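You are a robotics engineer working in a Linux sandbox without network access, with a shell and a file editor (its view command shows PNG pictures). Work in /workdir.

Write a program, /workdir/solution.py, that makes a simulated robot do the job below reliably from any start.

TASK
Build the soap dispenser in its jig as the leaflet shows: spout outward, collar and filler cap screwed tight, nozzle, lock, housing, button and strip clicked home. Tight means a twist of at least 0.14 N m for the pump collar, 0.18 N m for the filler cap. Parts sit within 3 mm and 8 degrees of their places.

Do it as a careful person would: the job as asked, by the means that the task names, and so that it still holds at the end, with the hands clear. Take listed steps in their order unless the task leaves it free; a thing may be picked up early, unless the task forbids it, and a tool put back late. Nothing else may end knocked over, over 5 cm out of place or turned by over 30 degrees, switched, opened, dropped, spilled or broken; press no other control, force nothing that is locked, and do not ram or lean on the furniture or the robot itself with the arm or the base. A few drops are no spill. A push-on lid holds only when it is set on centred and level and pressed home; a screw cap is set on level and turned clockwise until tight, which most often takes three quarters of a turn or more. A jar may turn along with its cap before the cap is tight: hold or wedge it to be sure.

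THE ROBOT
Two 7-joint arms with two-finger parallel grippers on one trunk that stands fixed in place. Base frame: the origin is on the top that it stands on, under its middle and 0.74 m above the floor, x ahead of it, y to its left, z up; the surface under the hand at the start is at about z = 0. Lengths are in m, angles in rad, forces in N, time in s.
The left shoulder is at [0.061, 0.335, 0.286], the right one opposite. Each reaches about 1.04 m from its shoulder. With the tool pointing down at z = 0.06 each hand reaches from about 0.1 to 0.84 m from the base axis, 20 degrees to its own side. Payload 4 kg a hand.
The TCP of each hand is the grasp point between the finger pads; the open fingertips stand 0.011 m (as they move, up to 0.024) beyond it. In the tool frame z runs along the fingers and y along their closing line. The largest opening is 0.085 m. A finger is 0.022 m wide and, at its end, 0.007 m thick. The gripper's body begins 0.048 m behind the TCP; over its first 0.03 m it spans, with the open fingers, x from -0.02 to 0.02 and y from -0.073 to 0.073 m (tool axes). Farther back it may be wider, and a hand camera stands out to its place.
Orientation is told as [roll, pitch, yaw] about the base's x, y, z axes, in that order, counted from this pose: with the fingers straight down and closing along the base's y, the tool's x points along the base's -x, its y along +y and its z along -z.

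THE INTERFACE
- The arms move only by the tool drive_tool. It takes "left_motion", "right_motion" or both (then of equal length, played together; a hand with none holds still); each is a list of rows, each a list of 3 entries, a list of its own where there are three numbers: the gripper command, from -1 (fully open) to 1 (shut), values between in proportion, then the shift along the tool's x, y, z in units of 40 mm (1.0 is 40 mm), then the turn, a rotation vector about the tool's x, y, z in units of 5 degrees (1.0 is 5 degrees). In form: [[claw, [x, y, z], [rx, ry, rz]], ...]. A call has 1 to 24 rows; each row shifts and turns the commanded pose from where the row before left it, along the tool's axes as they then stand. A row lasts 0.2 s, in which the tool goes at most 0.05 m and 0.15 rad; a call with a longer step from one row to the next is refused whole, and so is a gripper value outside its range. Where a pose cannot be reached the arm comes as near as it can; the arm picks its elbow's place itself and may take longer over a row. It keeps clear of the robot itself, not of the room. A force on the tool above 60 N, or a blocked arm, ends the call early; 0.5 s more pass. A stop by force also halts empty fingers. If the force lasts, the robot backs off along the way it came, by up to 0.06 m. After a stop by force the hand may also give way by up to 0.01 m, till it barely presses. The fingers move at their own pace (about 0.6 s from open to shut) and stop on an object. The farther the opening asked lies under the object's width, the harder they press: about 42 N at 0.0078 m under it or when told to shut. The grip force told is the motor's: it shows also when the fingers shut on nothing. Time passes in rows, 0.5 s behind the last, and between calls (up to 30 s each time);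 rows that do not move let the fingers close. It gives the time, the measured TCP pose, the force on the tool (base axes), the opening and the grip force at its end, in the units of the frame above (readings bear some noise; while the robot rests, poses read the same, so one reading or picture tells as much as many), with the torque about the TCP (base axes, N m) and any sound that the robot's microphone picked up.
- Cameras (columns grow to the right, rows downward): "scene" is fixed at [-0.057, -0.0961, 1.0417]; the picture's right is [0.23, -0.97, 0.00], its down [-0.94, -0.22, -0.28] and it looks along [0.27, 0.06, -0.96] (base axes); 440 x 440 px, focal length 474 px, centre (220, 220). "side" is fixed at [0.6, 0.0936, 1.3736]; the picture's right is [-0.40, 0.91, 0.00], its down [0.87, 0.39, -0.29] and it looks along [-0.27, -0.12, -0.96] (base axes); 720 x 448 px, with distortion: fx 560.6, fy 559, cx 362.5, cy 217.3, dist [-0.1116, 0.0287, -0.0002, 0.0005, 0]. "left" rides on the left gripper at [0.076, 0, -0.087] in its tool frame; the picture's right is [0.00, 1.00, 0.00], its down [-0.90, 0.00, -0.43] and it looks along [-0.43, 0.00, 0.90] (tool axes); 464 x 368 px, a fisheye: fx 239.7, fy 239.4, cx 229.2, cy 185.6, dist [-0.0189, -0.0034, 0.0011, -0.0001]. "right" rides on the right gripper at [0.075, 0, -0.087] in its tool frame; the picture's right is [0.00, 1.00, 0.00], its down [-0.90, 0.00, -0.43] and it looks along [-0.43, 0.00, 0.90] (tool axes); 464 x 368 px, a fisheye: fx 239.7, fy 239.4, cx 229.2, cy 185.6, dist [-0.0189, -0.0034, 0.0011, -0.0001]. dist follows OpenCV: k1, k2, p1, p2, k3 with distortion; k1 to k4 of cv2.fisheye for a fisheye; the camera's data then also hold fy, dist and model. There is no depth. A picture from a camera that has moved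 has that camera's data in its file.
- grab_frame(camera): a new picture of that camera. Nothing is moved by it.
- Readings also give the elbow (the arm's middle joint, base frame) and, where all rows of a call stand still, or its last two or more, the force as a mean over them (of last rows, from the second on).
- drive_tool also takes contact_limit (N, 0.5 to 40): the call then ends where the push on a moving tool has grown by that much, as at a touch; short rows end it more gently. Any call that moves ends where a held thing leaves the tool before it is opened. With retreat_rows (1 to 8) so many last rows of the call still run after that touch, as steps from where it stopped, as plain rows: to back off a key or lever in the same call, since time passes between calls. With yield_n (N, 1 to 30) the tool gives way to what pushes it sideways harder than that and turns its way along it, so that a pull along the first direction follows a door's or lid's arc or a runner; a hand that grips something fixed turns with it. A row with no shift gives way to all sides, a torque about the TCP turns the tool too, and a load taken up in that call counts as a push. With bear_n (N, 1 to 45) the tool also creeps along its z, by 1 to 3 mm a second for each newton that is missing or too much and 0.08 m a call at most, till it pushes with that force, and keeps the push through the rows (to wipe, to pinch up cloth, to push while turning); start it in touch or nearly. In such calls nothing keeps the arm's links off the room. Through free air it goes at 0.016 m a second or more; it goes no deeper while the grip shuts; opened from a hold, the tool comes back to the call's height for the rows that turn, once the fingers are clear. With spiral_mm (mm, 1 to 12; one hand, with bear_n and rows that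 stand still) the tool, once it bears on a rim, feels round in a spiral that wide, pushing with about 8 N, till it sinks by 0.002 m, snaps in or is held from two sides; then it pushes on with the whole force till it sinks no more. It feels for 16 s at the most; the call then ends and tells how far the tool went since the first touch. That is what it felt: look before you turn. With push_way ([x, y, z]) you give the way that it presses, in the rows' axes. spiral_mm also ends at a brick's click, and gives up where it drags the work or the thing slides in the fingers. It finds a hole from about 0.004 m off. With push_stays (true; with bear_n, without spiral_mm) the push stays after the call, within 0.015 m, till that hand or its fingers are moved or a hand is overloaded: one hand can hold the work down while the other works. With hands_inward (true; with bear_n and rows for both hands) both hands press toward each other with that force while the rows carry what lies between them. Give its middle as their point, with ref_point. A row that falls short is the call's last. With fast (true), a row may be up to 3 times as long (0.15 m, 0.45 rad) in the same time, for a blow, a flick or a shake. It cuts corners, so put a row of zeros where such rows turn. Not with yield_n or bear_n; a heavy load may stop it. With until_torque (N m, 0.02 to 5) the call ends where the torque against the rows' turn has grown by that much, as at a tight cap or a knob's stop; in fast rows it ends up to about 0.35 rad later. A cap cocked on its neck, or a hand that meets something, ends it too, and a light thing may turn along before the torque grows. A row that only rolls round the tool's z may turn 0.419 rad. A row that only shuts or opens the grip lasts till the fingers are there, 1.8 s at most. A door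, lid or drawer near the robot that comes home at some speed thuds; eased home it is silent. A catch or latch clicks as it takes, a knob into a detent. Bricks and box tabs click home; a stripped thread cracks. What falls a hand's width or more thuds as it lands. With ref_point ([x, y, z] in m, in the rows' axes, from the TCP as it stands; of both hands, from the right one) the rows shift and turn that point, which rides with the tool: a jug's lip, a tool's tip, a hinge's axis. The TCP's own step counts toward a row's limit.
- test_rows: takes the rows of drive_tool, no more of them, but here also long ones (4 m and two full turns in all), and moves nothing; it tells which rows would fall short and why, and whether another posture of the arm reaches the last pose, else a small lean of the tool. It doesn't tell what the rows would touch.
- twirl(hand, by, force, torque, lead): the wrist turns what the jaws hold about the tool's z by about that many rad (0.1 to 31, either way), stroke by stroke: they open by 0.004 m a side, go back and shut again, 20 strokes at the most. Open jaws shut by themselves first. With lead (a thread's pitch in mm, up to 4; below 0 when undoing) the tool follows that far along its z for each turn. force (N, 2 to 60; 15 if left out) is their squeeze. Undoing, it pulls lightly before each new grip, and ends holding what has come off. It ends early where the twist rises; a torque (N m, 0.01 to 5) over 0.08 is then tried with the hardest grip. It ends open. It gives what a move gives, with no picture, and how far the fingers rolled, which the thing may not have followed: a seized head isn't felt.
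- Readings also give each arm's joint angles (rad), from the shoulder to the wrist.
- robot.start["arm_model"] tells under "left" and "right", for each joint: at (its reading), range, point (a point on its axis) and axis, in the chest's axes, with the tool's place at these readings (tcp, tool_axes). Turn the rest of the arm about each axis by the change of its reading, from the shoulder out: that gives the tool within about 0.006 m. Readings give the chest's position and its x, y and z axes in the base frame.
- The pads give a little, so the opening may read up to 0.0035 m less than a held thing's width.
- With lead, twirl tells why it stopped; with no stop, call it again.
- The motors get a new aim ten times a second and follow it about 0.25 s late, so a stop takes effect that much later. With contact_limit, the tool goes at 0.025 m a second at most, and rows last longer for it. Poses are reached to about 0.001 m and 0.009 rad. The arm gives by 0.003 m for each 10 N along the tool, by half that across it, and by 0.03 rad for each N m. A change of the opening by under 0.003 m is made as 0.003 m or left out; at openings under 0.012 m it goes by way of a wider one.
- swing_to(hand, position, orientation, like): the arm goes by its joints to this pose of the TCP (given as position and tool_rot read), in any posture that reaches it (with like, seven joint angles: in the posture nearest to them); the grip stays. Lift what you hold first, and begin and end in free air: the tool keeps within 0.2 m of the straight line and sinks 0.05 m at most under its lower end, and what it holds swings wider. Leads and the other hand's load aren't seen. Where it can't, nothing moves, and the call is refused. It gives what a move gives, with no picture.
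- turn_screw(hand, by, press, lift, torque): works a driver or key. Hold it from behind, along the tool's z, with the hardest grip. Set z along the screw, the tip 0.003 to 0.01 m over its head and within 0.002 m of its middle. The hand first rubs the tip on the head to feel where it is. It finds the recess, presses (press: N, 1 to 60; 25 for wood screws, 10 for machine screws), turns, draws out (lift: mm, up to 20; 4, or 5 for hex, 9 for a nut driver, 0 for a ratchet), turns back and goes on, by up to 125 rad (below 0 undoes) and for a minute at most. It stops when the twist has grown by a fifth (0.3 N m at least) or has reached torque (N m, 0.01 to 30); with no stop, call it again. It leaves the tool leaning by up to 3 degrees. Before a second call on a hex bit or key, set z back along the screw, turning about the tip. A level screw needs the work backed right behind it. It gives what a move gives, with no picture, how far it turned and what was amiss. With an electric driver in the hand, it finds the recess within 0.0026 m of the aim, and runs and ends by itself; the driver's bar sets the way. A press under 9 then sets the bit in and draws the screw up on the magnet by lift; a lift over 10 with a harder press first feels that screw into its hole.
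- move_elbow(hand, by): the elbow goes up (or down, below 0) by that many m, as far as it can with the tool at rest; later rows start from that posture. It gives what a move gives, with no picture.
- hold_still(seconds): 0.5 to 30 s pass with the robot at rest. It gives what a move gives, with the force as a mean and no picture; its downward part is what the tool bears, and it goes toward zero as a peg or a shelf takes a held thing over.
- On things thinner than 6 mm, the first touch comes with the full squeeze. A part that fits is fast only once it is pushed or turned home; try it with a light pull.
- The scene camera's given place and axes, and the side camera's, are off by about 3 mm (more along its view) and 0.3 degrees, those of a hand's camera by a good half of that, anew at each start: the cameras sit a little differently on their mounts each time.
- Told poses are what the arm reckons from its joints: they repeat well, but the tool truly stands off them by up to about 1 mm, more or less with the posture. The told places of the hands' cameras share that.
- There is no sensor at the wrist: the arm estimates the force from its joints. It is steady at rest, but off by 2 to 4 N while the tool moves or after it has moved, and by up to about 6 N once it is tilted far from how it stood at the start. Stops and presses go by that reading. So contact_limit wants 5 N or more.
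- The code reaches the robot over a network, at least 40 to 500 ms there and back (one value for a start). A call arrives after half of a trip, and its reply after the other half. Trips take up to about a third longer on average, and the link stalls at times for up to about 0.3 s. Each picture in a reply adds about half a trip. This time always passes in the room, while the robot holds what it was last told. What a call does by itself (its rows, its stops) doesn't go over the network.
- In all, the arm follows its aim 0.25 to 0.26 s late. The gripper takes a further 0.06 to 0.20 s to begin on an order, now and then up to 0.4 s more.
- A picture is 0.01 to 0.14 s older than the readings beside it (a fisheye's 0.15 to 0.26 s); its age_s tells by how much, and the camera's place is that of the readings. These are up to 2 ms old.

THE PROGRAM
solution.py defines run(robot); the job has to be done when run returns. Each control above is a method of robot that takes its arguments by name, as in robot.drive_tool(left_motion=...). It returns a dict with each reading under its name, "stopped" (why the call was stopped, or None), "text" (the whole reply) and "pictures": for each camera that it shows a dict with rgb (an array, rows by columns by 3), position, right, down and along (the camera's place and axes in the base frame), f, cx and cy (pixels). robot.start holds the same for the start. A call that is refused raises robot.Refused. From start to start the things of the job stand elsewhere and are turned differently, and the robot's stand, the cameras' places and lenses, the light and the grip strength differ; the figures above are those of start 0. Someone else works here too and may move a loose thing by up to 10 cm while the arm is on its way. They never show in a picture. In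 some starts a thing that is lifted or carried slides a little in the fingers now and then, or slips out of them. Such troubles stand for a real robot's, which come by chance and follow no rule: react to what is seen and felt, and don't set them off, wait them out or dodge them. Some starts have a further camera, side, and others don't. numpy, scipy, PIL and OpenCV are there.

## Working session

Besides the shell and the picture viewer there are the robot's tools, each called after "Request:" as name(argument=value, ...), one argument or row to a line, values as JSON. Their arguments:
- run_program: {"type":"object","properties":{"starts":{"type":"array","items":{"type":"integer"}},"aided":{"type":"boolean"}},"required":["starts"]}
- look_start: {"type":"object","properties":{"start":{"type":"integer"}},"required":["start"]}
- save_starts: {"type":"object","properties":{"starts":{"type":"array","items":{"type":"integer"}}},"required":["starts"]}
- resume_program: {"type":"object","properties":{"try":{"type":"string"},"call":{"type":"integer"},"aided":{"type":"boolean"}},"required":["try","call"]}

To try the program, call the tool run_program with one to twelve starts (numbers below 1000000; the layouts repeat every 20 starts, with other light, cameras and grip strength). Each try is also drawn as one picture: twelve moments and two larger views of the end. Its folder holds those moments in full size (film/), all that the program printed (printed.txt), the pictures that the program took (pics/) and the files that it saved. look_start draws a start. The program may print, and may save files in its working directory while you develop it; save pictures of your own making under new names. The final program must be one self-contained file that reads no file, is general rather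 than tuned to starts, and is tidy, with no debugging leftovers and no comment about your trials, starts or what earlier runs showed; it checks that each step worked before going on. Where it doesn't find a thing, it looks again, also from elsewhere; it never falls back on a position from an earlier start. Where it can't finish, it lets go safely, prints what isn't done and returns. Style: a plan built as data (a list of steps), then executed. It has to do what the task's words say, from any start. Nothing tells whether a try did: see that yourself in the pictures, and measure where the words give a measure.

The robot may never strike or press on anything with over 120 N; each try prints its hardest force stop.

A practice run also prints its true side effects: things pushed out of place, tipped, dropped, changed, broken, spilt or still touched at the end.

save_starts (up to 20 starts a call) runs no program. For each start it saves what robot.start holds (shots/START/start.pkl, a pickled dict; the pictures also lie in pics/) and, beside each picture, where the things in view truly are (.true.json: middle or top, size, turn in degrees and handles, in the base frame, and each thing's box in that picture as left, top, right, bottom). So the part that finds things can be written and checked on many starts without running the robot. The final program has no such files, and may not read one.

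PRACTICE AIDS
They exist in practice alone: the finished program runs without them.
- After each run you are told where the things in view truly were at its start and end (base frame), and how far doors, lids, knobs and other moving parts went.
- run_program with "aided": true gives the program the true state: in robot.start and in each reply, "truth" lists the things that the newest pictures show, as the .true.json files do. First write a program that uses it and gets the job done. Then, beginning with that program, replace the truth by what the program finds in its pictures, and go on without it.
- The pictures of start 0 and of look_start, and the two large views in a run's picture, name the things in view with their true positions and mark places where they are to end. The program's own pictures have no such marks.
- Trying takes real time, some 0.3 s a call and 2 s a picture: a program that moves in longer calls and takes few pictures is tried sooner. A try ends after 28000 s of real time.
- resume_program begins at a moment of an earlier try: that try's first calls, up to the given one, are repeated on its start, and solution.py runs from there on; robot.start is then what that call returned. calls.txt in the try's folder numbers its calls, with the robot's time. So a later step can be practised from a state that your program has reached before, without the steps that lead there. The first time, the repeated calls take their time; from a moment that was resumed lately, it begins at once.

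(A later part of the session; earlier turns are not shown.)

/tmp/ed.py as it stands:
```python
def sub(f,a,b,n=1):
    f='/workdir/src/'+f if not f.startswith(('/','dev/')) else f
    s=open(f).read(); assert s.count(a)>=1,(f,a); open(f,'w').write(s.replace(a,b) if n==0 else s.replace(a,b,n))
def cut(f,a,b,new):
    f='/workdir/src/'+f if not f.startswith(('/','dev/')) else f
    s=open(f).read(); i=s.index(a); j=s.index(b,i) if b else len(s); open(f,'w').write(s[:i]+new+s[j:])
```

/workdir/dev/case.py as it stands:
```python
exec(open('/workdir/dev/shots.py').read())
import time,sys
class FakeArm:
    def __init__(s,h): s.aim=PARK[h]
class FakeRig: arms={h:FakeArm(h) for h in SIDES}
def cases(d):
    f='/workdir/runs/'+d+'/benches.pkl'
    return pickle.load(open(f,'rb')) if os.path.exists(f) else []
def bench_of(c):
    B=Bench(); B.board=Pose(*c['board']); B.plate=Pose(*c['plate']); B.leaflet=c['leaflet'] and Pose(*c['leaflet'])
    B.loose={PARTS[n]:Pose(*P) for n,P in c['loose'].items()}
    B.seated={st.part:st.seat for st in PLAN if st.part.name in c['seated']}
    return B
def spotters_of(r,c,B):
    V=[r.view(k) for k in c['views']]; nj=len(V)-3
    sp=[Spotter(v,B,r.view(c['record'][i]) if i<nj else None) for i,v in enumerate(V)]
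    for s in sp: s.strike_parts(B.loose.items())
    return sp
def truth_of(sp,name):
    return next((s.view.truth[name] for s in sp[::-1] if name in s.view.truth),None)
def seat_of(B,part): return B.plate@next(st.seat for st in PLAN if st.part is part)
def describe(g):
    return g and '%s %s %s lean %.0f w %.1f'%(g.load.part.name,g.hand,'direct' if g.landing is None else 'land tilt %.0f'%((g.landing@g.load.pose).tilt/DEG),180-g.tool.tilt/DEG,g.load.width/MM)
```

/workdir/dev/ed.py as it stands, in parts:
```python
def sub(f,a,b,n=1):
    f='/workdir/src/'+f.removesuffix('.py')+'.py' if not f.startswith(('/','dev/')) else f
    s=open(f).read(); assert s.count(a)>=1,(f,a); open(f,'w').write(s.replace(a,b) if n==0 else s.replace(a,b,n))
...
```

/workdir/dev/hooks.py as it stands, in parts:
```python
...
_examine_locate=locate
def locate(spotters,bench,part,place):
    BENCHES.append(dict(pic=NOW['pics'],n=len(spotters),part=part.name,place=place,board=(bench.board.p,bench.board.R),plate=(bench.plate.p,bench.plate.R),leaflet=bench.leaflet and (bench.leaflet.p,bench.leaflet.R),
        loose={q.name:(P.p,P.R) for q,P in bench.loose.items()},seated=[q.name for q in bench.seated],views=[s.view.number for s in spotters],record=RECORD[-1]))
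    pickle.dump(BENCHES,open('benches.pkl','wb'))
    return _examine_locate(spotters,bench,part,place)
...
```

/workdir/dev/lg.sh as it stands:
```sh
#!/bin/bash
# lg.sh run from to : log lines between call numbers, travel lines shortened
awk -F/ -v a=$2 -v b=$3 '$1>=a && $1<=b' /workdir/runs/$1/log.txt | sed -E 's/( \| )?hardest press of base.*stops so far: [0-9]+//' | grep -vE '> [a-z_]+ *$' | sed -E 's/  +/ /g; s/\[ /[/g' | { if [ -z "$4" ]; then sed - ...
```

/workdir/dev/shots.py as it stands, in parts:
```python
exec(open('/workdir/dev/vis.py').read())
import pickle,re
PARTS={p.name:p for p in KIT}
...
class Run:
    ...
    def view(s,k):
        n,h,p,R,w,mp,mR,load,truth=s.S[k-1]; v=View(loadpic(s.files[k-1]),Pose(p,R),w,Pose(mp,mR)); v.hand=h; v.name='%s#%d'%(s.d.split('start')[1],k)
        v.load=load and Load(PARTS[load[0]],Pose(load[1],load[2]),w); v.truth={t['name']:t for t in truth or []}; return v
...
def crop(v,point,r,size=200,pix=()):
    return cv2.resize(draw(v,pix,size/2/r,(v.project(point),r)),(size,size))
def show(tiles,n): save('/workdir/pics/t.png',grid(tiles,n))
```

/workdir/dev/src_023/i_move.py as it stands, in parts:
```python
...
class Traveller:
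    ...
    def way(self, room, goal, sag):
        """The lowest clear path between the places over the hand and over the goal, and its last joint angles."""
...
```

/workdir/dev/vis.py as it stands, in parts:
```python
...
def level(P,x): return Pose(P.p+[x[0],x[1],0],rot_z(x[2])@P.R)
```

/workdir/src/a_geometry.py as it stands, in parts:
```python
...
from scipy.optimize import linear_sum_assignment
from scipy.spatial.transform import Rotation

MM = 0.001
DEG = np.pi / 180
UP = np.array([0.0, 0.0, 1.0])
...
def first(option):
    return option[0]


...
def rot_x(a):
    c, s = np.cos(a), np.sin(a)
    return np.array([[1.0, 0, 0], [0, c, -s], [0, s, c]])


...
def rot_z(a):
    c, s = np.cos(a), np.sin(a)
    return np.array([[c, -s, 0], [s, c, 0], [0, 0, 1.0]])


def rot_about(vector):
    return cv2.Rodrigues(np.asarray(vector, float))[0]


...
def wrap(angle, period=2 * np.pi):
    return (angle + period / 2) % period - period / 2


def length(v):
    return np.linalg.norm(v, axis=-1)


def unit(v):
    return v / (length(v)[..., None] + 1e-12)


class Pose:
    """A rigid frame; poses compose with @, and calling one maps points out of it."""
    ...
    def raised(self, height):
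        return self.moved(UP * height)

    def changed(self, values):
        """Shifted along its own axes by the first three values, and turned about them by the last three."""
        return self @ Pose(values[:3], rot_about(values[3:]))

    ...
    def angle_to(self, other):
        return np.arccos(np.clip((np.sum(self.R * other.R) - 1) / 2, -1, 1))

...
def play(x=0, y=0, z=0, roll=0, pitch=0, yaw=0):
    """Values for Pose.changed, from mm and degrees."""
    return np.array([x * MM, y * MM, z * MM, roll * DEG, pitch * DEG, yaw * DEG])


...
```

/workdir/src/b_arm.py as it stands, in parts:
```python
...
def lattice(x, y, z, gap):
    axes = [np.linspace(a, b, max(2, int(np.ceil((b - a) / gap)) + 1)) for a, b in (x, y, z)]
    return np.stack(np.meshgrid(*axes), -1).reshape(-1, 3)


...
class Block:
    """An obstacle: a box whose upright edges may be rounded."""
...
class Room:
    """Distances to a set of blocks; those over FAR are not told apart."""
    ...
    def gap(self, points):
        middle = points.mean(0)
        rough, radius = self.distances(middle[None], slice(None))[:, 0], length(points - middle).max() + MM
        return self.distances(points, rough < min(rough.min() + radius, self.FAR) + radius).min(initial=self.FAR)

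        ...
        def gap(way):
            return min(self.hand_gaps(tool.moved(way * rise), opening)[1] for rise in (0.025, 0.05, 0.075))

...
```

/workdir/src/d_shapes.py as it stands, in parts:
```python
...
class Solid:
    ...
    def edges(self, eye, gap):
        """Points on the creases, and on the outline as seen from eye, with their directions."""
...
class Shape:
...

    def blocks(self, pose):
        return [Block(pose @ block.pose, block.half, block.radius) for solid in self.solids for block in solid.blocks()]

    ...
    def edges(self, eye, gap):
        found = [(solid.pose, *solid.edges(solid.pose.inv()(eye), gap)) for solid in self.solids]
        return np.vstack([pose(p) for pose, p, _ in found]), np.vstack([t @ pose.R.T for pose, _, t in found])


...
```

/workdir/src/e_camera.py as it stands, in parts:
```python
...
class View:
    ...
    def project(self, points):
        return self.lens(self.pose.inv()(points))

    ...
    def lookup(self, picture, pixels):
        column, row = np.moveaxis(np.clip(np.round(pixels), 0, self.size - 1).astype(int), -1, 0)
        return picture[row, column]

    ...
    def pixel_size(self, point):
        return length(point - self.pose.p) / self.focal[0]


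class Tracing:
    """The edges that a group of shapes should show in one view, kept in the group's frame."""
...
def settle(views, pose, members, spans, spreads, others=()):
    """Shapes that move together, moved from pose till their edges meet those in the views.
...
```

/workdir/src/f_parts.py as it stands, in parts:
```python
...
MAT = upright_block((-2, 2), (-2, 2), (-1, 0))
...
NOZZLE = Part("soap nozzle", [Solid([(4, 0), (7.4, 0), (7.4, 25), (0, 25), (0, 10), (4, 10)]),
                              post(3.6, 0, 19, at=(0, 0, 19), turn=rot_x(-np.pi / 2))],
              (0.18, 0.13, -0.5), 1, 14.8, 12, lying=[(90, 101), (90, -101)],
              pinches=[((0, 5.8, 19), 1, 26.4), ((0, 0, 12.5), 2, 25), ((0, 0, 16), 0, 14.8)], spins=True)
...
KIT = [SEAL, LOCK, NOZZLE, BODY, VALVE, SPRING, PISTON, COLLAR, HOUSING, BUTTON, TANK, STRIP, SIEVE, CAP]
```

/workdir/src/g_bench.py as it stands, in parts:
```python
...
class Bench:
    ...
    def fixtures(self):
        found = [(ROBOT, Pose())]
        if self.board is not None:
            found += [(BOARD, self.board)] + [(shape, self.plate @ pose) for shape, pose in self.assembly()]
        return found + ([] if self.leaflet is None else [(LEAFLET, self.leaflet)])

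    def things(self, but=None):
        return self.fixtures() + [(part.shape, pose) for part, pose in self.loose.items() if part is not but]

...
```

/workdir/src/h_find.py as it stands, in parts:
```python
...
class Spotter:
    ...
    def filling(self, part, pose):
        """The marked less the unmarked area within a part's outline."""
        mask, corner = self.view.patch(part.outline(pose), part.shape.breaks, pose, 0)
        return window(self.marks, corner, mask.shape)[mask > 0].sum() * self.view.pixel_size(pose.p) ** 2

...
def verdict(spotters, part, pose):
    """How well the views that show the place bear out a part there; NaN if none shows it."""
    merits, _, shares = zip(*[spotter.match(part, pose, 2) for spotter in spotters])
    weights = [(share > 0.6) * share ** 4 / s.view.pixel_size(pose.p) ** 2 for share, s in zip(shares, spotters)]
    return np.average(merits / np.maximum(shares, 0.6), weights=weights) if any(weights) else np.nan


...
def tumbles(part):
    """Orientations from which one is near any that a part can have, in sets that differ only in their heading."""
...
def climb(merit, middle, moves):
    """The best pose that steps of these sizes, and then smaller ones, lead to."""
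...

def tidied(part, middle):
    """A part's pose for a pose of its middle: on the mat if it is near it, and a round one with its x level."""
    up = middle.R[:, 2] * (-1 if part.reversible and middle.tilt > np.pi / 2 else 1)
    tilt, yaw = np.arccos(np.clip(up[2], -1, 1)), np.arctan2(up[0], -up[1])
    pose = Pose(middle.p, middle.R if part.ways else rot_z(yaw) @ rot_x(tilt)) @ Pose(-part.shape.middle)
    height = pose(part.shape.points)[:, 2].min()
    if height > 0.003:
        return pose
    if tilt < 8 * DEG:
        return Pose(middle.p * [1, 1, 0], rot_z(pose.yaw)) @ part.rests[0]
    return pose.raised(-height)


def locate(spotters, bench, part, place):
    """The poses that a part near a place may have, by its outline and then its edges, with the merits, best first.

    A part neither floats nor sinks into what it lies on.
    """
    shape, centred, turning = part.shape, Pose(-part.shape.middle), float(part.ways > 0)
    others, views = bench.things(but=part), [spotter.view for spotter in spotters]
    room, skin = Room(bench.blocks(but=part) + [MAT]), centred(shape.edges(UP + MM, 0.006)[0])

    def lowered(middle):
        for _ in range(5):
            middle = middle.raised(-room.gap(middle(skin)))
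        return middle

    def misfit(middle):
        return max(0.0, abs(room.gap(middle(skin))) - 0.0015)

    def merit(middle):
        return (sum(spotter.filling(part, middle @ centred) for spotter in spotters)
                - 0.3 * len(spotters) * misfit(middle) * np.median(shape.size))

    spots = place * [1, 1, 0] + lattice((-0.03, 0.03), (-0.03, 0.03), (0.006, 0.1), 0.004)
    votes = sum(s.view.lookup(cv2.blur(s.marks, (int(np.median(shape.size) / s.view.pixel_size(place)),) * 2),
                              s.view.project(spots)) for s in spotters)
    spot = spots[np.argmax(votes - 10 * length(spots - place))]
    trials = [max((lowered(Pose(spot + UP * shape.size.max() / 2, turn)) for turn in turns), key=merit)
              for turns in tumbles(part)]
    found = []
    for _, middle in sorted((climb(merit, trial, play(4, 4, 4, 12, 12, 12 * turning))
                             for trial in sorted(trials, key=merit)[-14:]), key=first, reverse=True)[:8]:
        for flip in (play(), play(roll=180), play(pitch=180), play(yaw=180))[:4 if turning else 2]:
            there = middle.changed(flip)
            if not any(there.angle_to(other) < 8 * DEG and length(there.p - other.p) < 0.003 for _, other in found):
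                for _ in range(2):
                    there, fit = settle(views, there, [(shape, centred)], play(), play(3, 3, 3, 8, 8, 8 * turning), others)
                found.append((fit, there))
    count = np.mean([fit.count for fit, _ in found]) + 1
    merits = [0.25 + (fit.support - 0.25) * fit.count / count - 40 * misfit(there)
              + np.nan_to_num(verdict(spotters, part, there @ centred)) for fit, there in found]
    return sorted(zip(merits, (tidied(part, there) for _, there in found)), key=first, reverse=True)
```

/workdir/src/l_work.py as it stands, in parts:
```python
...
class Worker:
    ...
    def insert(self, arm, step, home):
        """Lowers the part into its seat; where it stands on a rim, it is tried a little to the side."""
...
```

```bash
cd /workdir; cat src/e_camera.py
```

```text
# ---------------------------------------------------------------- cameras and edge fitting

GREY = np.float32([0.22, 0.12])
EDGE_CONTRAST = 10.0


class View:
    """A picture of a hand's camera. Its mount is the correction of the camera's told place."""

    def __init__(self, picture, tool, opening, mount):
        self.image = picture["rgb"].astype(np.float32)
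        self.told = Pose(picture["position"], np.stack([picture[k] for k in ("right", "down", "along")], 1))
        self.focal = np.array([picture["f"], picture["fy"]])
        self.centre = np.array([picture["cx"], picture["cy"]])
        self.bend = np.r_[np.array(picture["dist"])[::-1], 1.0]
        self.size = np.array(self.image.shape[1::-1])
        self.tool, self.opening = tool, opening
        self.set_mount(mount)

    def set_mount(self, mount):
        self.pose = self.told @ mount
        hand = self.cover([(finger_shape(self.opening), self.tool)])
        lit = np.zeros_like(hand)
        cv2.circle(lit, tuple(self.centre.astype(int).tolist()), int(0.99 * self.focal[0]), 1, -1)
        self.open = cv2.erode(lit & ~hand, np.ones((5, 5), np.uint8), borderValue=0) > 0

    @cached_property
    def tone(self):
        """Red and blue against green, and brightness, in logarithms and as compared with the green mat."""
        red, green, blue = np.moveaxis(np.log(cv2.GaussianBlur(self.image, (0, 0), 0.7) + 12), 2, 0)
        tone = np.dstack([red - green, blue - green, (red + green + blue) / 3])
        mat = self.open & (tone[..., 0] < -0.1) & (tone[..., 1] < -0.03)
        return tone - np.median(tone[mat if mat.any() else self.open], 0)

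    @cached_property
    def marks(self):
        """From -1 where the mat shows to 1 where something else does; shadows do not count."""
        hue = self.tone[..., :2] / GREY
        mat = (length(hue) < 0.6)[..., None] * self.open[..., None] * np.float32([1, 1])
        local = cv2.blur(hue * mat, (41, 41)) / (cv2.blur(mat, (41, 41)) + 0.02)
        change = length(hue - local)
        full = np.maximum(length(1 - local), 0.8 * cv2.dilate(change, np.ones((5, 5), np.uint8)))
        marks = np.clip(4 * change / full - 1.9, -1, 1).astype(np.float32)
        return cv2.morphologyEx(marks, cv2.MORPH_CLOSE, np.ones((3, 3), np.uint8))

    def lens(self, points):
        """Pixels of points that are given in the camera's frame."""
        aside = np.hypot(points[..., 0], points[..., 1]) + 1e-12
        angle = np.arctan2(aside, points[..., 2]).clip(0, 1.7)
        scale = angle * np.polyval(self.bend, angle ** 2) / aside
        return self.centre + self.focal * points[..., :2] * scale[..., None]

    def project(self, points):
        return self.lens(self.pose.inv()(points))

    def ground(self, pixels, height=0.0):
        """Where the rays through pixels meet a level plane."""
        flat = (np.asarray(pixels, float) - self.centre) / self.focal
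        angle = bent = length(flat)
        for _ in range(4):
            angle = bent / np.polyval(self.bend, angle ** 2)
        rays = np.concatenate([unit(flat) * np.sin(angle)[..., None], np.cos(angle)[..., None]], -1) @ self.pose.R.T
        return self.pose.p + rays * ((height - self.pose.p[2]) / np.minimum(rays[..., 2:], -0.02))

    def mat_points(self, height=0.0):
        return self.ground(np.stack(np.meshgrid(*map(np.arange, self.size)), -1), height)

    def changes(self, before):
        """From -1 where an earlier view from the same place shows the same to 1 where it does not; shadows count 0."""
        old = cv2.remap(before.tone, before.project(self.mat_points(0.02)).astype(np.float32), None, cv2.INTER_LINEAR)
        near = np.ones((3, 3), np.uint8)
        more, less = np.maximum(self.tone - cv2.dilate(old, near), 0), np.maximum(cv2.erode(old, near) - self.tone, 0)
        change = np.max([length((more + less)[..., :2]) / 0.05, more[..., 2] / 0.06, less[..., 2] / 0.5], 0)
        return np.where(change > 1, 1, np.where(less[..., 2] > 0.05, 0, -1)).astype(np.float32)

    def lookup(self, picture, pixels):
        column, row = np.moveaxis(np.clip(np.round(pixels), 0, self.size - 1).astype(int), -1, 0)
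        return picture[row, column]

    def sees(self, points):
        return self.lookup(self.open, self.project(points))

    def cover(self, things):
        """The pixels that these shapes cover at their poses."""
        mask = np.zeros(self.image.shape[:2], np.uint8)
        for shape, pose in things:
            for face in shape.faces:
                points = self.pose.inv()(pose(face))
                if (points[:, 2] > 0).any():
                    cv2.fillPoly(mask, [np.round(self.lens(points) * 8).astype(np.int32)], 1, cv2.LINE_8, 3)
        return mask

    def patch(self, points, breaks, pose, border):
        """The outline of some convex clusters of points in a patch of its own, and the patch's first pixel."""
        pixels = self.project(pose(points))
        corner = np.floor(pixels.min(0)).astype(int) - border
        mask = np.zeros((np.ceil(pixels.max(0)).astype(int) + border + 1 - corner)[::-1], np.uint8)
        for hull in np.split(np.round((pixels - corner) * 8).astype(np.int32), breaks):
            cv2.fillConvexPoly(mask, cv2.convexHull(hull), 1, cv2.LINE_8, 3)
        return mask, corner

    def pixel_size(self, point):
        return length(point - self.pose.p) / self.focal[0]


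class Tracing:
    """The edges that a group of shapes should show in one view, kept in the group's frame."""

    def __init__(self, view, frame, members, others=(), spacing=3.0):
        self.view = view
        eye, found = view.pose.p, []
        placed = [(shape, frame @ pose) for shape, pose in members]
        for shape, pose in placed:
            points, ways = shape.edges(pose.inv()(eye), spacing * view.pixel_size(pose(shape.middle)))
            found.append((pose(points), ways @ pose.R.T))
        points, ways = np.vstack([f[0] for f in found]), np.vstack([f[1] for f in found])
        shown = view.sees(points)
        for shape, pose in placed + list(others):
            shown[shown] = ~shape.hides(pose.inv()(points[shown]), pose.inv()(eye))
        self.points, self.ways = frame.inv()(points[shown]), ways[shown] @ frame.R

    def contrast(self, seen_as, reach):
        """Each point's pixel, the edge's normal, and the contrast along it in steps of half a pixel."""
        pixels = self.view.lens(seen_as(self.points))
        along = unit(self.view.lens(seen_as(self.points + 1e-4 * self.ways)) - pixels)
        normal = along[:, ::-1] * [-1, 1]
        steps = np.arange(-2 * reach - 1, 2 * reach + 2)[None, :, None] / 2
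        colours = sum(cv2.remap(self.view.image, (pixels[:, None] + steps * normal[:, None] + k * along[:, None])
                                .astype(np.float32), None, cv2.INTER_CUBIC) for k in (-1, 0, 1)) / 3
        return pixels, normal, length(colours[:, 2:] - colours[:, :-2])

    def match(self, seen_as, reach):
        """The nearest clear edge for each point: its pixel, the normal, and a weight."""
        pixels, normal, contrast = self.contrast(seen_as, reach + 1)
        inner = contrast[:, 1:-1]
        offsets = np.arange(-2 * reach - 1, 2 * reach + 2) / 2
        merit = (inner >= contrast[:, 2:]) * (inner > contrast[:, :-2]) * inner / (1 + (1.5 * offsets / reach) ** 2)
        rows, best = np.arange(len(pixels)), merit.argmax(1)
        before, peak, after = (contrast[rows, best + k] for k in range(3))
        offset = offsets[best] + 0.5 * np.clip(0.5 * (before - after) / (before - 2 * peak + after - 1e-9), -1, 1)
        weight = (merit.max(1) > 0) * peak ** 2 / (peak ** 2 + EDGE_CONTRAST ** 2)
        return pixels + offset[:, None] * normal, normal, weight


@dataclass
class Fit:
    """The values found, the share of the expected edge points that the pictures bear out, and their number."""
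    values: np.ndarray
    support: float
    count: int


def edge_slopes(tracing, seen_as, values, normal):
    """The pixels at these values, and how far each value moves them along the normals."""
    def pixels(v):
        return tracing.view.lens(seen_as(v)(tracing.points))

    here = pixels(values)
    return here, np.stack([((pixels(values + step) - here) * normal).sum(1) * 1e5
                           for step in np.eye(len(values)) * 1e-5], 1)


def search_edges(tracing, seen_as, spans):
    """The values, within their spans round zero, at which the most edges meet contrast."""
    zero = np.zeros(len(spans))
    _, slopes = edge_slopes(tracing, seen_as, zero, tracing.contrast(seen_as(zero), 0)[1])
    travel = np.percentile(abs(slopes), 90, axis=0) * spans
    reach = int(min(40, travel.sum() + 2))
    contrast = tracing.contrast(seen_as(zero), reach)[2]
    crest = np.maximum(contrast - 0.7 * cv2.blur(contrast, (11, 1)), 0)
    merit = crest / (crest + 0.6 * EDGE_CONTRAST)
    axes = [np.linspace(-span, span, 2 * int(min(pixels, 14)) + 1) if pixels >= 1 else [0.0]
            for span, pixels in zip(spans, travel)]
    trials = np.array(list(product(*axes)))
    some = np.arange(0, len(merit), 1 + len(merit) // 300)
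    columns = np.clip(np.round(2 * (reach + trials @ slopes[some].T)), 0, 4 * reach).astype(int)
    return trials[merit[some, columns].sum(1).argmax()]


def fit_edges(tracings, spreads, values, reaches=(2, 2, 1)):
    """Least squares for values that place each tracing in its camera's frame; they are expected near zero."""
    stiffness = np.diag((0.6 / (np.array(spreads) + 1e-6)) ** 2)
    for reach in reaches:
        matches = [tracing.match(seen_as(values), reach) for tracing, seen_as in tracings]
        misses, slopes = [], []
        for (tracing, seen_as), (target, normal, _) in zip(tracings, matches):
            pixels, slope = edge_slopes(tracing, seen_as, values, normal)
            misses.append(((target - pixels) * normal).sum(1))
            slopes.append(slope)
        miss, slope = np.concatenate(misses), np.vstack(slopes)
        strength, change = np.concatenate([m[2] for m in matches]), np.zeros(len(values))
        for width in (1.0, 0.7, 0.5, 0.5):
            weight = strength / (1 + ((miss - slope @ change) / (width * reach ** 0.5)) ** 2)
            firmness = slope.T @ (slope * weight[:, None]) + stiffness
            change = np.linalg.solve(firmness, slope.T @ (weight * miss) - stiffness @ values)
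        values = values + change
    met = strength * np.exp(-((miss - slope @ change) / 0.9) ** 2)
    return Fit(values, met.mean(), len(met))


def settle(views, pose, members, spans, spreads, others=()):
    """Shapes that move together, moved from pose till their edges meet those in the views.

    The best match is sought within the spans; from there the pose gives way by about the spreads.
    """
    for search in (True, False) if spans.any() else (False,):
        tracings = [Tracing(view, pose, members, others) for view in views]
        pairs = [(t, lambda v, t=t, at=pose: t.view.pose.inv() @ at.changed(v)) for t in tracings if len(t.points) > 12]
        if not pairs:
            return pose, Fit(play(), 0.0, 0)
        if search:
            pose = pose.changed(search_edges(*max(pairs, key=lambda pair: len(pair[0].points)), spans))
    fit = fit_edges(pairs, spreads, play())
    return pose.changed(fit.values), fit
```

```bash
cd /workdir; cat dev/ed.py; python3 - <<'EOF'
import sys; sys.path.insert(0,'/workdir/dev'); from ed import *
sub('a_geometry','from scipy.spatial.transform import Rotation','from scipy.spatial import ConvexHull\nfrom scipy.spatial.transform import Rotation')
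sub('d_shapes','''    def blocks(self, pose):
        return [Block(pose @ block.pose''','''    @cached_property
    def undersides(self):
        """The outward directions of the sides on which the shape lies stably."""
        planes = ConvexHull(self.points - self.middle).equations
        normals, heights = planes[:, :3], -planes[:, 3]
        cosines = normals @ normals.T
        supported = heights[:, None] * cosines < heights + 1e-5
        lowest_near = (cosines < 0.9) | (heights[:, None] < heights + 1e-4)
        return normals[(supported & lowest_near).all(1)]

    def bedded(self, turn):
        """The pose of the shape's middle over the origin when it has rocked from a turn onto a stable side."""
        down = min(self.undersides @ turn.T, key=lambda way: way[2])
        turn = rot_about(unit(np.cross(UP, down)) * np.arccos(np.clip(-down[2], -1, 1))) @ turn
        return Pose(-UP * ((self.points - self.middle) @ turn[2]).min(), turn)

    def blocks(self, pose):
        return [Block(pose @ block.pose''')
EOF
python3 - <<'EOF'
exec(open('/workdir/dev/shots.py').read())
for p in KIT:
    U=p.shape.undersides
    s=sorted({(round(np.degrees(np.arccos(np.clip(-u[2],-1,1)))), round(np.degrees(np.arctan2(-u[0],-u[1]))) if p.ways and abs(u[2])<.999 else 0) for u in U})
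    print(p.name,s)
    R=rot_x(1.3)@rot_z(.4); b=p.shape.bedded(R); assert abs((b@Pose(-p.shape.middle))(p.shape.points)[:,2].min())<1e-9
    assert (U@b.R.T)[:,2].min()<-.99999
EOF
```

```text
def sub(f,a,b,n=1):
    f='/workdir/src/'+f.removesuffix('.py')+'.py' if not f.startswith(('/','dev/')) else f
    s=open(f).read(); assert s.count(a)>=1,(f,a); open(f,'w').write(s.replace(a,b) if n==0 else s.replace(a,b,n))
def cut(f,a,b,new):
    f='/workdir/src/'+f.removesuffix('.py')+'.py' if not f.startswith(('/','dev/')) else f
    s=open(f).read(); i=s.index(a); j=s.index(b,i) if b else len(s); open(f,'w').write(s[:i]+new+s[j:])
tank seal [(0, 0), (90, 0), (180, 0)]
lock barrel [(0, 0), (86, 0), (180, 0)]
soap nozzle [(0, 0), (90, -102), (90, 102), (168, -171), (168, 171), (180, 0)]
pump body [(0, 0), (90, -90), (90, 0), (90, 90), (90, 180), (180, 0)]
check valve [(0, 0), (104, 0), (180, 0)]
pump spring [(0, 0), (90, 0), (180, 0)]
blue piston [(0, 0), (99, 0), (180, 0)]
pump collar [(0, 0), (90, 0), (180, 0)]
pump housing [(0, 0), (90, -90), (90, 0), (90, 90), (90, 180), (180, 0)]
push button [(0, 0), (90, 0), (180, 0)]
soap tank [(0, 0), (90, -90), (90, 90), (90, 180), (126, -90), (126, 90), (172, -171), (172, 171)]
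front strip [(0, 0), (90, -90), (90, 0), (90, 90), (90, 180), (180, 0)]
filler sieve [(0, 0), (75, 0), (180, 0)]
filler cap [(0, 0), (90, 0), (180, 0)]
```

```bash
cd /workdir; python3 - <<'EOF'
import sys; sys.path.insert(0,'/workdir/dev'); from ed import *
sub('d_shapes','(cosines < 0.9)','(cosines < 0.94)')
cut('h_find','def tidied(','def locate(','''def tidied(part, middle):
    """A part's pose for a pose of its middle; a round one gets its x level."""
    up = middle.R[:, 2] * (-1 if part.reversible and middle.tilt > np.pi / 2 else 1)
    tilt, yaw = np.arccos(np.clip(up[2], -1, 1)), np.arctan2(up[0], -up[1])
    return Pose(middle.p, middle.R if part.ways else rot_z(yaw) @ rot_x(tilt)) @ Pose(-part.shape.middle)


''')
cut('h_find','def locate(',None,'''def locate(spotters, bench, part, place):
    """The poses that a part near a place may have, by its outline and then its edges, with the merits, best first.

    A part lies on the mat on a stable side, or it touches something else; it neither floats nor sinks in.
    """
    shape, centred, turning = part.shape, Pose(-part.shape.middle), float(part.ways > 0)
    others, views = bench.things(but=part), [spotter.view for spotter in spotters]
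    room, props = Room(bench.blocks(but=part) + [MAT]), Room(bench.blocks(but=part))
    skin = centred(shape.edges(UP + MM, 0.006)[0])

    def lowered(middle):
        for _ in range(5):
            middle = middle.raised(-room.gap(middle(skin)))
        return middle

    def misfit(middle, among=room):
        return max(0.0, abs(among.gap(middle(skin))) - 0.0015)

    def merit(middle):
        return (sum(spotter.filling(part, middle @ centred) for spotter in spotters)
                - 0.3 * len(spotters) * misfit(middle) * np.median(shape.size))

    def new(middle, among):
        return not any(middle.angle_to(other) < 8 * DEG and length(middle.p - other.p) < 0.003 for *_, other in among)

    def fitted(frame, lie, spreads):
        for _ in range(2):
            frame, fit = settle(views, frame, [(shape, lie @ centred)], play(), spreads, others)
        return fit, frame @ lie

    spots = place * [1, 1, 0] + lattice((-0.03, 0.03), (-0.03, 0.03), (0.006, 0.1), 0.004)
    votes = sum(s.view.lookup(cv2.blur(s.marks, (int(np.median(shape.size) / s.view.pixel_size(place)),) * 2),
                              s.view.project(spots)) for s in spotters)
    spot = spots[np.argmax(votes - 10 * length(spots - place))]
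    trials = [max((lowered(Pose(spot + UP * shape.size.max() / 2, turn)) for turn in turns), key=merit)
              for turns in tumbles(part)]
    flat, propped = [], []
    for _, middle in sorted((climb(merit, trial, play(4, 4, 4, 12, 12, 12 * turning))
                             for trial in sorted(trials, key=merit)[-14:]), key=first, reverse=True)[:8]:
        for flip in (play(), play(roll=180), play(pitch=180), play(yaw=180))[:4 if turning else 2]:
            there = middle.changed(flip)
            lie = shape.bedded(there.R)
            _, spot = climb(lambda frame: merit(frame @ lie), Pose(there.p * [1, 1, 0]), play(3, 3, yaw=10))
            if new(spot @ lie, flat) and misfit(spot @ lie) < 0.004:
                flat.append((0.0, *fitted(spot, lie, play(3, 3, yaw=8))))
            if new(there, propped) and misfit(there, props) < 0.004:
                fit, there = fitted(there, Pose(), play(3, 3, 3, 8, 8, 8 * turning))
                propped.append((0.08 + 40 * max(0.0, misfit(there, props) - misfit(there)), fit, there))
    count = np.mean([fit.count for _, fit, _ in flat + propped] or [0]) + 1
    return sorted(((0.25 + (fit.support - 0.25) * fit.count / count - 40 * misfit(there) - doubt
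                    + np.nan_to_num(verdict(spotters, part, there @ centred)), tidied(part, there))
                   for doubt, fit, there in flat + propped), key=first, reverse=True) or [(0.0, Pose())]
''')
EOF
cat > /tmp/c2.py <<'EOF'
exec(open('/workdir/dev/case.py').read())
import glob
def one(a):
    d,i=a; r=Run(d); c=cases(d)[i]; B=bench_of(c); part=PARTS[c['part']]
    sp=spotters_of(r,c,B); t0=time.time(); F=locate(sp,B,part,c['place']); m,P=F[0]; T=truth_of(sp,part.name)
    if T is None: return '%s:%d %s NOT THERE m %.2f'%(d,c['pic'],part.name,m)
    e=(P(part.shape.middle)-T['centre'])/MM; far=length((c['place']-T['centre'])[:2])>0.045
    tt=T['tilt'] if not part.reversible else min(T['tilt'],180-T['tilt'])
    ye=wrap(P.yaw-(T['yaw']+90)*DEG,2*np.pi/(part.ways or 360))/DEG
    bad=length(e)>3.2 or abs(tt-P.tilt/DEG)>6 or (part is NOZZLE and abs(ye)>8)
    return '%s %s:%d %s n%d t%.0f err %s z%.0f tilt %s yaw %.0f | %s'%('FAR' if far else 'BAD' if bad else 'ok',d,c['pic'],part.name,c['n'],time.time()-t0,np.round(e,1),T['centre'][2]/MM,T['tilt'],ye,' '.join('%.2f:%.0f'%(m,P.tilt/DEG) for m,P in F[:5]))
if __name__=='__main__':
    from multiprocessing import Pool
    A=[]
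    for pat in sys.argv[1:]:
        pat,*pics=pat.split(':')
        for d in sorted(glob.glob('/workdir/runs/'+pat)):
            d=os.path.basename(d); seen=[]
            for i,c in enumerate(cases(d)):
                if pics and str(c['pic']) not in pics: continue
                if sum(n==c['part'] and length(p-c['place'])<0.01 for n,p in seen)<2: A.append((d,i))
                seen.append((c['part'],c['place']))
    with Pool(2) as p:
        for s in p.imap(one,A): print(s,flush=True)
EOF
export OMP_NUM_THREADS=1 OPENBLAS_NUM_THREADS=1; time timeout 570 python3 /tmp/c2.py '026_*' > /tmp/c2.txt; grep -c ^ok /tmp/c2.txt; grep -v ^ok /tmp/c2.txt; grep ^ok /tmp/c2.txt | grep nozzle | cut -c1-150 | head -30
```

```text
94
026_start1:136 front strip NOT THERE m 1.40
FAR 026_start1:142 front strip n3 t1 err [-1.4  0.2 -0.4] z6 tilt 180 yaw 0 | 1.34:180 1.34:180 1.26:0 1.26:0
FAR 026_start15:40 tank seal n5 t2 err [58.2 58.7  0.7] z11 tilt 90 yaw -0 | 0.51:90 0.51:90 0.51:90 0.48:90 0.46:90
BAD 026_start18:65 check valve n3 t1 err [ 1.7 -3.7  3.8] z6 tilt 105 yaw -0 | 0.81:0 0.80:0 0.79:0 0.79:0 0.75:104
FAR 026_start2:64 push button n3 t2 err [-49.5 -30.4  13.7] z8 tilt 0 yaw -0 | 0.45:90 0.45:90 0.44:90 0.44:90 0.41:90
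BAD 026_start3:48 soap nozzle n3 t3 err [1.6 3.8 6.7] z20 tilt 89 yaw 4 | 1.19:91 1.14:89 1.08:94 1.01:50 1.00:59
FAR 026_start3:52 soap nozzle n3 t3 err [102.8 139.4  -7.5] z20 tilt 89 yaw 90 | 0.15:0 0.14:53 0.14:53 0.13:0 0.13:0
BAD 026_start3:56 soap nozzle n3 t3 err [-0.4  1.9  5.9] z20 tilt 89 yaw -3 | 1.27:88 1.25:90 1.17:93 1.11:91 1.07:91
BAD 026_start3:62 soap nozzle n3 t3 err [0.2 3.7 6.9] z20 tilt 90 yaw -0 | 1.26:90 1.17:92 1.14:94 1.13:93 1.13:89
FAR 026_start3:66 soap nozzle n3 t4 err [76.7  2.  -7.5] z20 tilt 90 yaw 156 | 0.26:0 0.25:0 0.25:0 0.24:0 0.24:0
BAD 026_start3:72 soap nozzle n3 t3 err [4.5 3.8 6.5] z20 tilt 90 yaw 74 | 1.02:81 1.01:112 0.99:114 0.98:74 0.98:111
BAD 026_start3:75 soap nozzle n3 t3 err [2.4 0.6 5.3] z20 tilt 90 yaw 4 | 0.87:87 0.70:76 0.48:79 0.48:79 0.48:79
BAD 026_start3:79 soap nozzle n3 t3 err [5.  2.3 5.5] z20 tilt 90 yaw 58 | 0.97:72 0.87:102 0.50:71 0.48:77 0.48:77
BAD 026_start3:82 soap nozzle n3 t3 err [2.3 2.  7. ] z20 tilt 90 yaw -2 | 1.17:89 1.07:88 1.04:92 1.02:91 0.85:100
BAD 026_start3:90 soap nozzle n3 t3 err [0.4 5.2 8.1] z19 tilt 90 yaw -64 | 1.16:76 1.09:76 1.07:104 0.96:96 0.95:104
BAD 026_start3:93 soap nozzle n3 t3 err [0.1 1.9 6.3] z19 tilt 90 yaw -13 | 0.88:103 0.38:80 0.37:78 0.36:78 0.35:89
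BAD 026_start3:97 soap nozzle n3 t2 err [4.5 4.3 7.1] z19 tilt 90 yaw 53 | 1.03:76 1.00:65 0.94:91 0.94:51 0.93:52
BAD 026_start3:100 soap nozzle n3 t2 err [1.6 0.1 4.9] z19 tilt 90 yaw 0 | 0.91:91 0.75:110 0.36:79 0.35:89 0.35:89
BAD 026_start3:107 soap nozzle n3 t3 err [2.2 1.8 7.5] z19 tilt 90 yaw 7 | 0.30:95 0.28:87 0.23:73 0.22:120 0.22:112
BAD 026_start3:112 soap nozzle n3 t3 err [4.5 1.9 9.2] z19 tilt 90 yaw -91 | 0.40:107 0.39:90 0.33:92 0.32:67 0.32:74
FAR 026_start3:122 soap nozzle n3 t3 err [ 341.1 -236.9   -6.4] z19 tilt 90 yaw 87 | 0.62:168 0.49:0 0.48:52 0.47:180 0.46:53
BAD 026_start3:141 soap nozzle n3 t3 err [ 1.1 -3.5  9.8] z19 tilt 90 yaw -8 | 0.19:64 0.17:80 0.17:130 0.17:57 0.17:136
FAR 026_start3:148 soap nozzle n5 t6 err [158.5  46.4  -6.5] z19 tilt 90 yaw 9 | 0.19:0 0.16:0 0.15:0 0.15:0 0.15:0
BAD 026_start3:151 soap nozzle n3 t3 err [ 4.3 -8.5 12.9] z19 tilt 90 yaw 48 | 0.49:134 0.21:0 0.19:0 0.17:55 0.17:152
FAR 026_start3:162 soap nozzle n3 t2 err [508.3 288.3  -6.5] z19 tilt 90 yaw 153 | 0.16:180 0.15:180 0.14:0 0.13:0 0.13:53
FAR 026_start3:165 soap nozzle n3 t3 err [ 372.5 -242.6   51.2] z19 tilt 90 yaw 91 | 0.55:109 0.47:73 0.44:57 0.44:51 0.38:136
FAR 026_start3:176 soap nozzle n3 t3 err [145.1 226.9  34.4] z19 tilt 90 yaw 107 | 0.06:111 0.06:50 0.05:36 0.05:85 0.05:23
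FAR 026_start3:179 soap nozzle n3 t3 err [ 412.5 -234.6  -10.3] z19 tilt 90 yaw 87 | 0.23:53 0.22:108 0.22:52 0.21:53 0.21:105
FAR 026_start3:189 soap nozzle n3 t4 err [ 346.8 -233.   -10.3] z19 tilt 90 yaw 97 | 0.41:53 0.39:67 0.37:53 0.37:113 0.34:168
BAD 026_start3:192 soap nozzle n3 t3 err [-0.1  1.9  6.7] z19 tilt 90 yaw -15 | 1.04:79 1.02:75 1.02:90 0.98:101 0.95:78
BAD 026_start3:200 soap nozzle n3 t3 err [-0.2  0.6  6.9] z19 tilt 90 yaw -2 | 1.19:90 1.19:89 1.14:81 1.09:89 1.08:89
FAR 026_start3:204 soap nozzle n3 t3 err [-93.5 -35.3 -10.3] z19 tilt 90 yaw 129 | 0.09:53 0.09:168 0.07:0 0.07:53 0.06:0
FAR 026_start3:208 soap nozzle n3 t2 err [-77.6 -96.1   4. ] z19 tilt 90 yaw -43 | 0.10:63 0.08:50 0.06:154 0.05:27 0.05:145
BAD 026_start3:213 soap nozzle n3 t3 err [-0.2  1.   8.3] z19 tilt 90 yaw -9 | 1.18:86 1.14:93 1.11:90 1.04:90 0.41:90
ok 026_start11:48 soap nozzle n3 t2 err [2.2 0.5 0.2] z6 tilt 90 yaw 0 | 1.27:90 0.96:90 0.92:53 0.88:53 0.84:90
ok 026_start11:53 soap nozzle n3 t2 err [2.3 0.5 0.2] z6 tilt 90 yaw -0 | 1.31:90 1.01:90 1.01:90 1.01:90 0.93:53
ok 026_start13:46 soap nozzle n3 t2 err [ 0.9 -0.3  0.2] z6 tilt 90 yaw 1 | 1.21:90 0.94:89 0.92:90 0.85:53 0.83:90
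ok 026_start13:49 soap nozzle n3 t2 err [ 0.4 -1.5  0.2] z6 tilt 90 yaw -1 | 1.03:90 0.88:53 0.83:53 0.83:53 0.81:53
ok 026_start13:53 soap nozzle n3 t3 err [ 0.6 -0.3  0.2] z6 tilt 90 yaw 1 | 1.29:90 0.97:90 0.94:90 0.84:53 0.82:64
ok 026_start13:66 soap nozzle n3 t2 err [ 0.4 -1.3  0.2] z6 tilt 90 yaw 2 | 1.27:90 0.98:90 0.98:90 0.98:90 0.98:90
ok 026_start13:70 soap nozzle n3 t2 err [ 0.3 -1.2  0.2] z6 tilt 90 yaw 1 | 1.27:90 1.00:90 0.99:90 0.99:90 0.86:53
ok 026_start15:73 soap nozzle n3 t3 err [ 0.8  0.4 -1.8] z8 tilt 90 yaw -0 | 1.07:90 1.05:86 1.04:86 0.91:66 0.90:90
ok 026_start15:76 soap nozzle n3 t2 err [0.9 0.3 0.2] z6 tilt 90 yaw -0 | 0.89:90 0.86:53 0.84:53 0.80:53 0.79:53
ok 026_start15:79 soap nozzle n3 t2 err [ 0.9  0.5 -0.5] z13 tilt 0 yaw 0 | 1.10:0 0.85:180 0.82:180 0.77:0 0.75:180
ok 026_start18:45 soap nozzle n3 t2 err [ 0.5 -0.8 -0.5] z13 tilt 0 yaw -0 | 1.21:0 0.97:180 0.82:180 0.79:180 0.79:180
ok 026_start2:42 soap nozzle n3 t3 err [0.3 0.  0.8] z12 tilt 90 yaw -2 | 1.30:91 1.26:84 1.16:75 1.14:80 1.14:70
ok 026_start2:47 soap nozzle n3 t2 err [-0.4  0.5  0.2] z6 tilt 90 yaw 3 | 1.23:90 0.97:90 0.96:90 0.94:90 0.89:90
ok 026_start2:105 soap nozzle n3 t2 err [-0.5  0.2  0.2] z6 tilt 90 yaw 1 | 1.34:90 1.00:90 1.00:90 0.99:90 0.99:90
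ok 026_start3:221 soap nozzle n3 t2 err [1.4 0.3 0.2] z6 tilt 90 yaw -1 | 1.18:90 0.93:90 0.92:90 0.90:90 0.90:90
ok 026_start4:40 soap nozzle n5 t3 err [-0.6  0.4  0.2] z6 tilt 90 yaw 2 | 1.27:90 0.97:90 0.96:90 0.95:90 0.95:90
ok 026_start4:64 soap nozzle n5 t3 err [-0.7  0.4  0.2] z6 tilt 90 yaw 1 | 1.26:90 0.97:90 0.97:90 0.97:90 0.94:90
ok 026_start4:91 soap nozzle n3 t2 err [-0.5  0.7  0.2] z6 tilt 90 yaw 2 | 1.25:90 0.96:90 0.96:90 0.88:90 0.86:53
ok 026_start4:94 soap nozzle n3 t2 err [-0.6  0.6 -0.5] z13 tilt 0 yaw 0 | 1.15:0 0.91:180 0.85:0 0.85:0 0.85:0
ok 026_start7:36 soap nozzle n3 t2 err [-0.4  0.8  0.2] z6 tilt 90 yaw 0 | 1.19:90 0.98:90 0.96:90 0.89:53 0.87:90
ok 026_start7:43 soap nozzle n3 t2 err [-0.6 -0.4  0.2] z6 tilt 90 yaw -1 | 1.22:90 1.00:90 0.96:90 0.96:90 0.96:90
ok 026_start7:50 soap nozzle n3 t2 err [-0.5 -0.3  0.2] z6 tilt 90 yaw 0 | 1.20:90 0.86:53 0.85:53 0.84:90 0.84:53
ok 026_start7:53 soap nozzle n3 t2 err [-0.7  1.7  0.2] z6 tilt 90 yaw -0 | 1.14:90 0.91:90 0.83:53 0.83:90 0.81:53
real	2m8.100s
user	4m10.393s
sys	0m2.047s
```

```bash
cd /workdir; cat > /tmp/v1.py <<'EOF'
exec(open('/workdir/dev/case.py').read())
tiles=[]
for a in sys.argv[1:]:
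    d,pic=a.split(':'); r=Run(d); c=next(c for c in cases(d) if c['pic']==int(pic)); B=bench_of(c); part=PARTS[c['part']]
    sp=spotters_of(r,c,B); P=locate(sp,B,part,c['place'])[0][1]; T=truth_of(sp,part.name); ce=np.array(T['centre']) if T else c['place']
    for s in sp[-3:]:
        v=s.view; rad=14+0.8*part.shape.size.max()/v.pixel_size(ce)
        tiles.append(crop(v,ce,rad,200)); tr=Tracing(v,P,[(part.shape,Pose())],B.fixtures()); tiles.append(crop(v,ce,rad,200,v.project(P(tr.points))))
show(tiles,6)
EOF
python3 /tmp/v1.py 026_start3:48 026_start3:56 026_start18:65 026_start2:42; W=200 bash dev/lg.sh 026_start3 324 440 | grep -v travel
```

```text
324/44/671 INJECT soap nozzle [0.447 0.194 0.2 ] (array([-97., 320., 20.]), 89)
324/44/671 TROUBLE soap nozzle INJECTED
331/45/688 search soap nozzle 1 missing []
340/48/715 examine soap nozzle 3 [0.267 0.26 0.013] [1.26 1.21 1.16 1.09] ERR [1.6 3.8 6.7] tilt 89/91 yaw 4
345/49/758 inspect pump collar [1.3] ERR [1.1 -0. 0. ] tilt 0/0 yaw 0
345/49/758 pick pump collar right moving [0.281 0.235 0.026] -75.0 0.0001 0.0494 0.0334
350/49/773 width 0.0337 0.0334 19.3 [-0.394 0.393 0.216]
364/49/790 14:13.6[0.1,-0.3](-2,0,0) 12:11.6[0.3,0.0](-1,2,-1) 10:10.6[0.1,-0.4](-0,2,-2) 8:8.3[0.2,0.1](-2,0,-1) 6:5.7[0.2,-0.3](-0,1,1) 4:3.4[0.1,-0.2](0,0,1) 2:1.4[-0.0,-0.1](0,-0,0) 0:0.1[0.3,0.1]
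381/52/839 examine soap nozzle 3 [0.271 0.255 0.027] [0.143 0.13 0.111 0.109] ERR [86.7 137.3 -4.9] tilt 89/150 yaw -104
386/53/856 search soap nozzle 1 missing ['soap nozzle']
400/56/884 examine soap nozzle 3 [0.229 0.097 0.015] [1.34 1.33 1.24 1.19] ERR [-0.4 1.9 5.9] tilt 89/88 yaw -3
405/57/921 inspect pump collar [1.14] ERR [-0.1 -0.3 0. ] tilt 0/0 yaw 0
405/57/921 pick pump collar left moving [0.253 0.085 0.026] 120.0 0.0001 0.0494 0.0334
410/57/942 width 0.0337 0.0334 18.3 [-0.074 0.323 -0.184]
424/57/958 14:14.8[0.1,0.2](-1,-0,0) 12:12.2[0.1,-0.1](-0,-1,-0) 10:9.9[-0.1,0.0](-1,1,-1) 8:8.0[-0.1,0.2](-0,-0,0) 6:5.8[-0.1,0.1](-0,-0,1) 4:3.8[0.2,-0.3](-1,-2,1) 2:1.3[0.1,-0.4](0,-1,-1) 0:0.3[-0.
432/58/995 inspect pump body [1.19] ERR [0.1 0.6 -0.2] tilt 0/0 yaw -1
436/59/1011 search soap nozzle 1 missing ['soap nozzle']
```

View /workdir/pics/t.png

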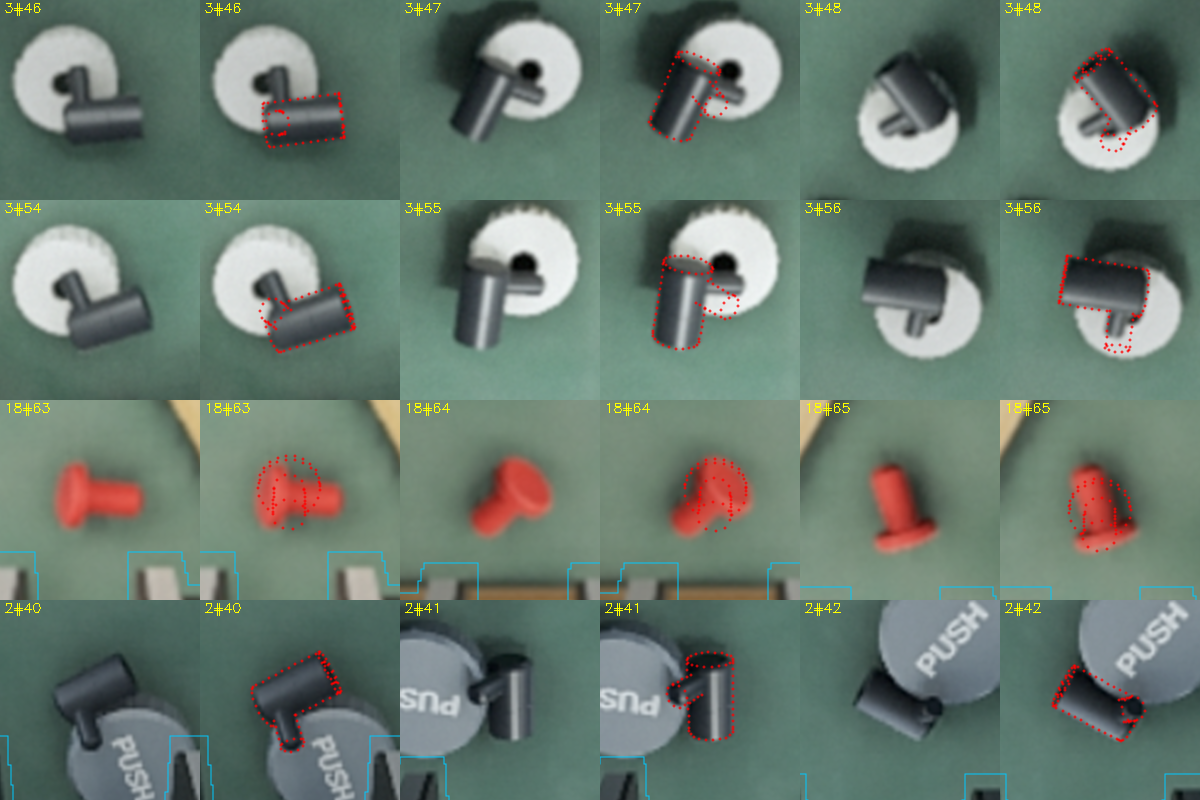

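```bash
cd /workdir; cat > /tmp/v2.py <<'EOF'
exec(open('/workdir/dev/case.py').read())
d,pic=sys.argv[1].split(':'); r=Run(d); c=next(c for c in cases(d) if c['pic']==int(pic)); B=bench_of(c); part=PARTS[c['part']]
print(c['place'],{p.name:P.p for p,P in B.loose.items() if length(P.p-c['place'])<0.08})
sp=spotters_of(r,c,B)
print({n:t['centre'] for n,t in sp[-1].view.truth.items()})
EOF
python3 /tmp/v2.py 026_start18:65;  W=200 bash dev/lg.sh 026_start18 441 481 | grep -v travel;  W=200 bash dev/lg.sh 026_start18 300 441 | grep -E "search|inspect|pick|TROU"
```

```text
[ 0.45 -0.02  0.01] {}
{'pump body': [0.366, 0.099, 0.034], 'check valve': [0.451, -0.012, 0.006], 'pump spring': [0.354, 0.336, 0.011], 'blue piston': [0.462, 0.203, 0.02], 'tank seal': [0.365, 0.04, 0.019], 'soap tank': [0.487, -0.277, 0.028], 'filler sieve': [0.483, 0.098, 0.011], 'pump collar': [0.253, 0.215, 0.007], 'soap nozzle': [0.366, 0.148, 0.027], 'lock barrel': [0.366, -0.083, 0.03], 'pump housing': [0.494, 0.34, 0.024], 'push button': [0.19, -0.009, 0.008], 'filler cap': [0.174, -0.221, 0.009], 'front strip': [0.484, -0.133, 0.006], 'back plate': [0.366, 0.03, 0.024], 'leaflet': [0.642, 0.058, 0.133]}
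441/61/819 INJECT check valve [0.479 0.047 0.115] (array([85., -42., 6.]), 105)
441/61/819 TROUBLE check valve INJECTED
448/62/830 search check valve 1 missing []
462/65/860 examine check valve 3 [0.453 -0.018 0.01 ] [0.876 0.865 0.82 0.805] ERR [2.6 -3.7 3.8] tilt 105/0 yaw -0
467/66/885 search check valve 1 missing ['check valve']
481/69/914 examine check valve 3 [0.453 -0.014 0.015] [1.43 1.4 0.89 0.88] ERR [1.1 -0.3 0.9] tilt 105/108 yaw -0
481/69/914 TROUBLE check valve the fingers cannot get at it
305/45/614 pick soap nozzle left [0.429 0.261 0.036] 45.9089 0.0 0.0308 0.0148
351/51/694 inspect pump body [1.26] ERR [0.1 -0.1 -0.2] tilt 0/0 yaw 0
351/51/694 pick pump body left [0.306 0.286 0.039] 70.1781 0.0 0.0499 0.0339
364/53/706 TROUBLE pump body it seems to have shifted in the fingers
385/54/738 inspect pump body [1.44] ERR [-0.5 -0.5 -0.2] tilt 0/0 yaw 0
385/54/738 pick pump body left [0.21 0.07 0.039] -119.987 0.0 0.0499 0.0339
429/60/806 inspect check valve [1.42] ERR [-0. -0.7 -1.2] tilt 0/0 yaw 0
429/60/806 pick check valve left [0.481 -0.002 0.039] 90.0 0.0 0.0241 0.0081
441/61/819 TROUBLE check valve INJECTED
```

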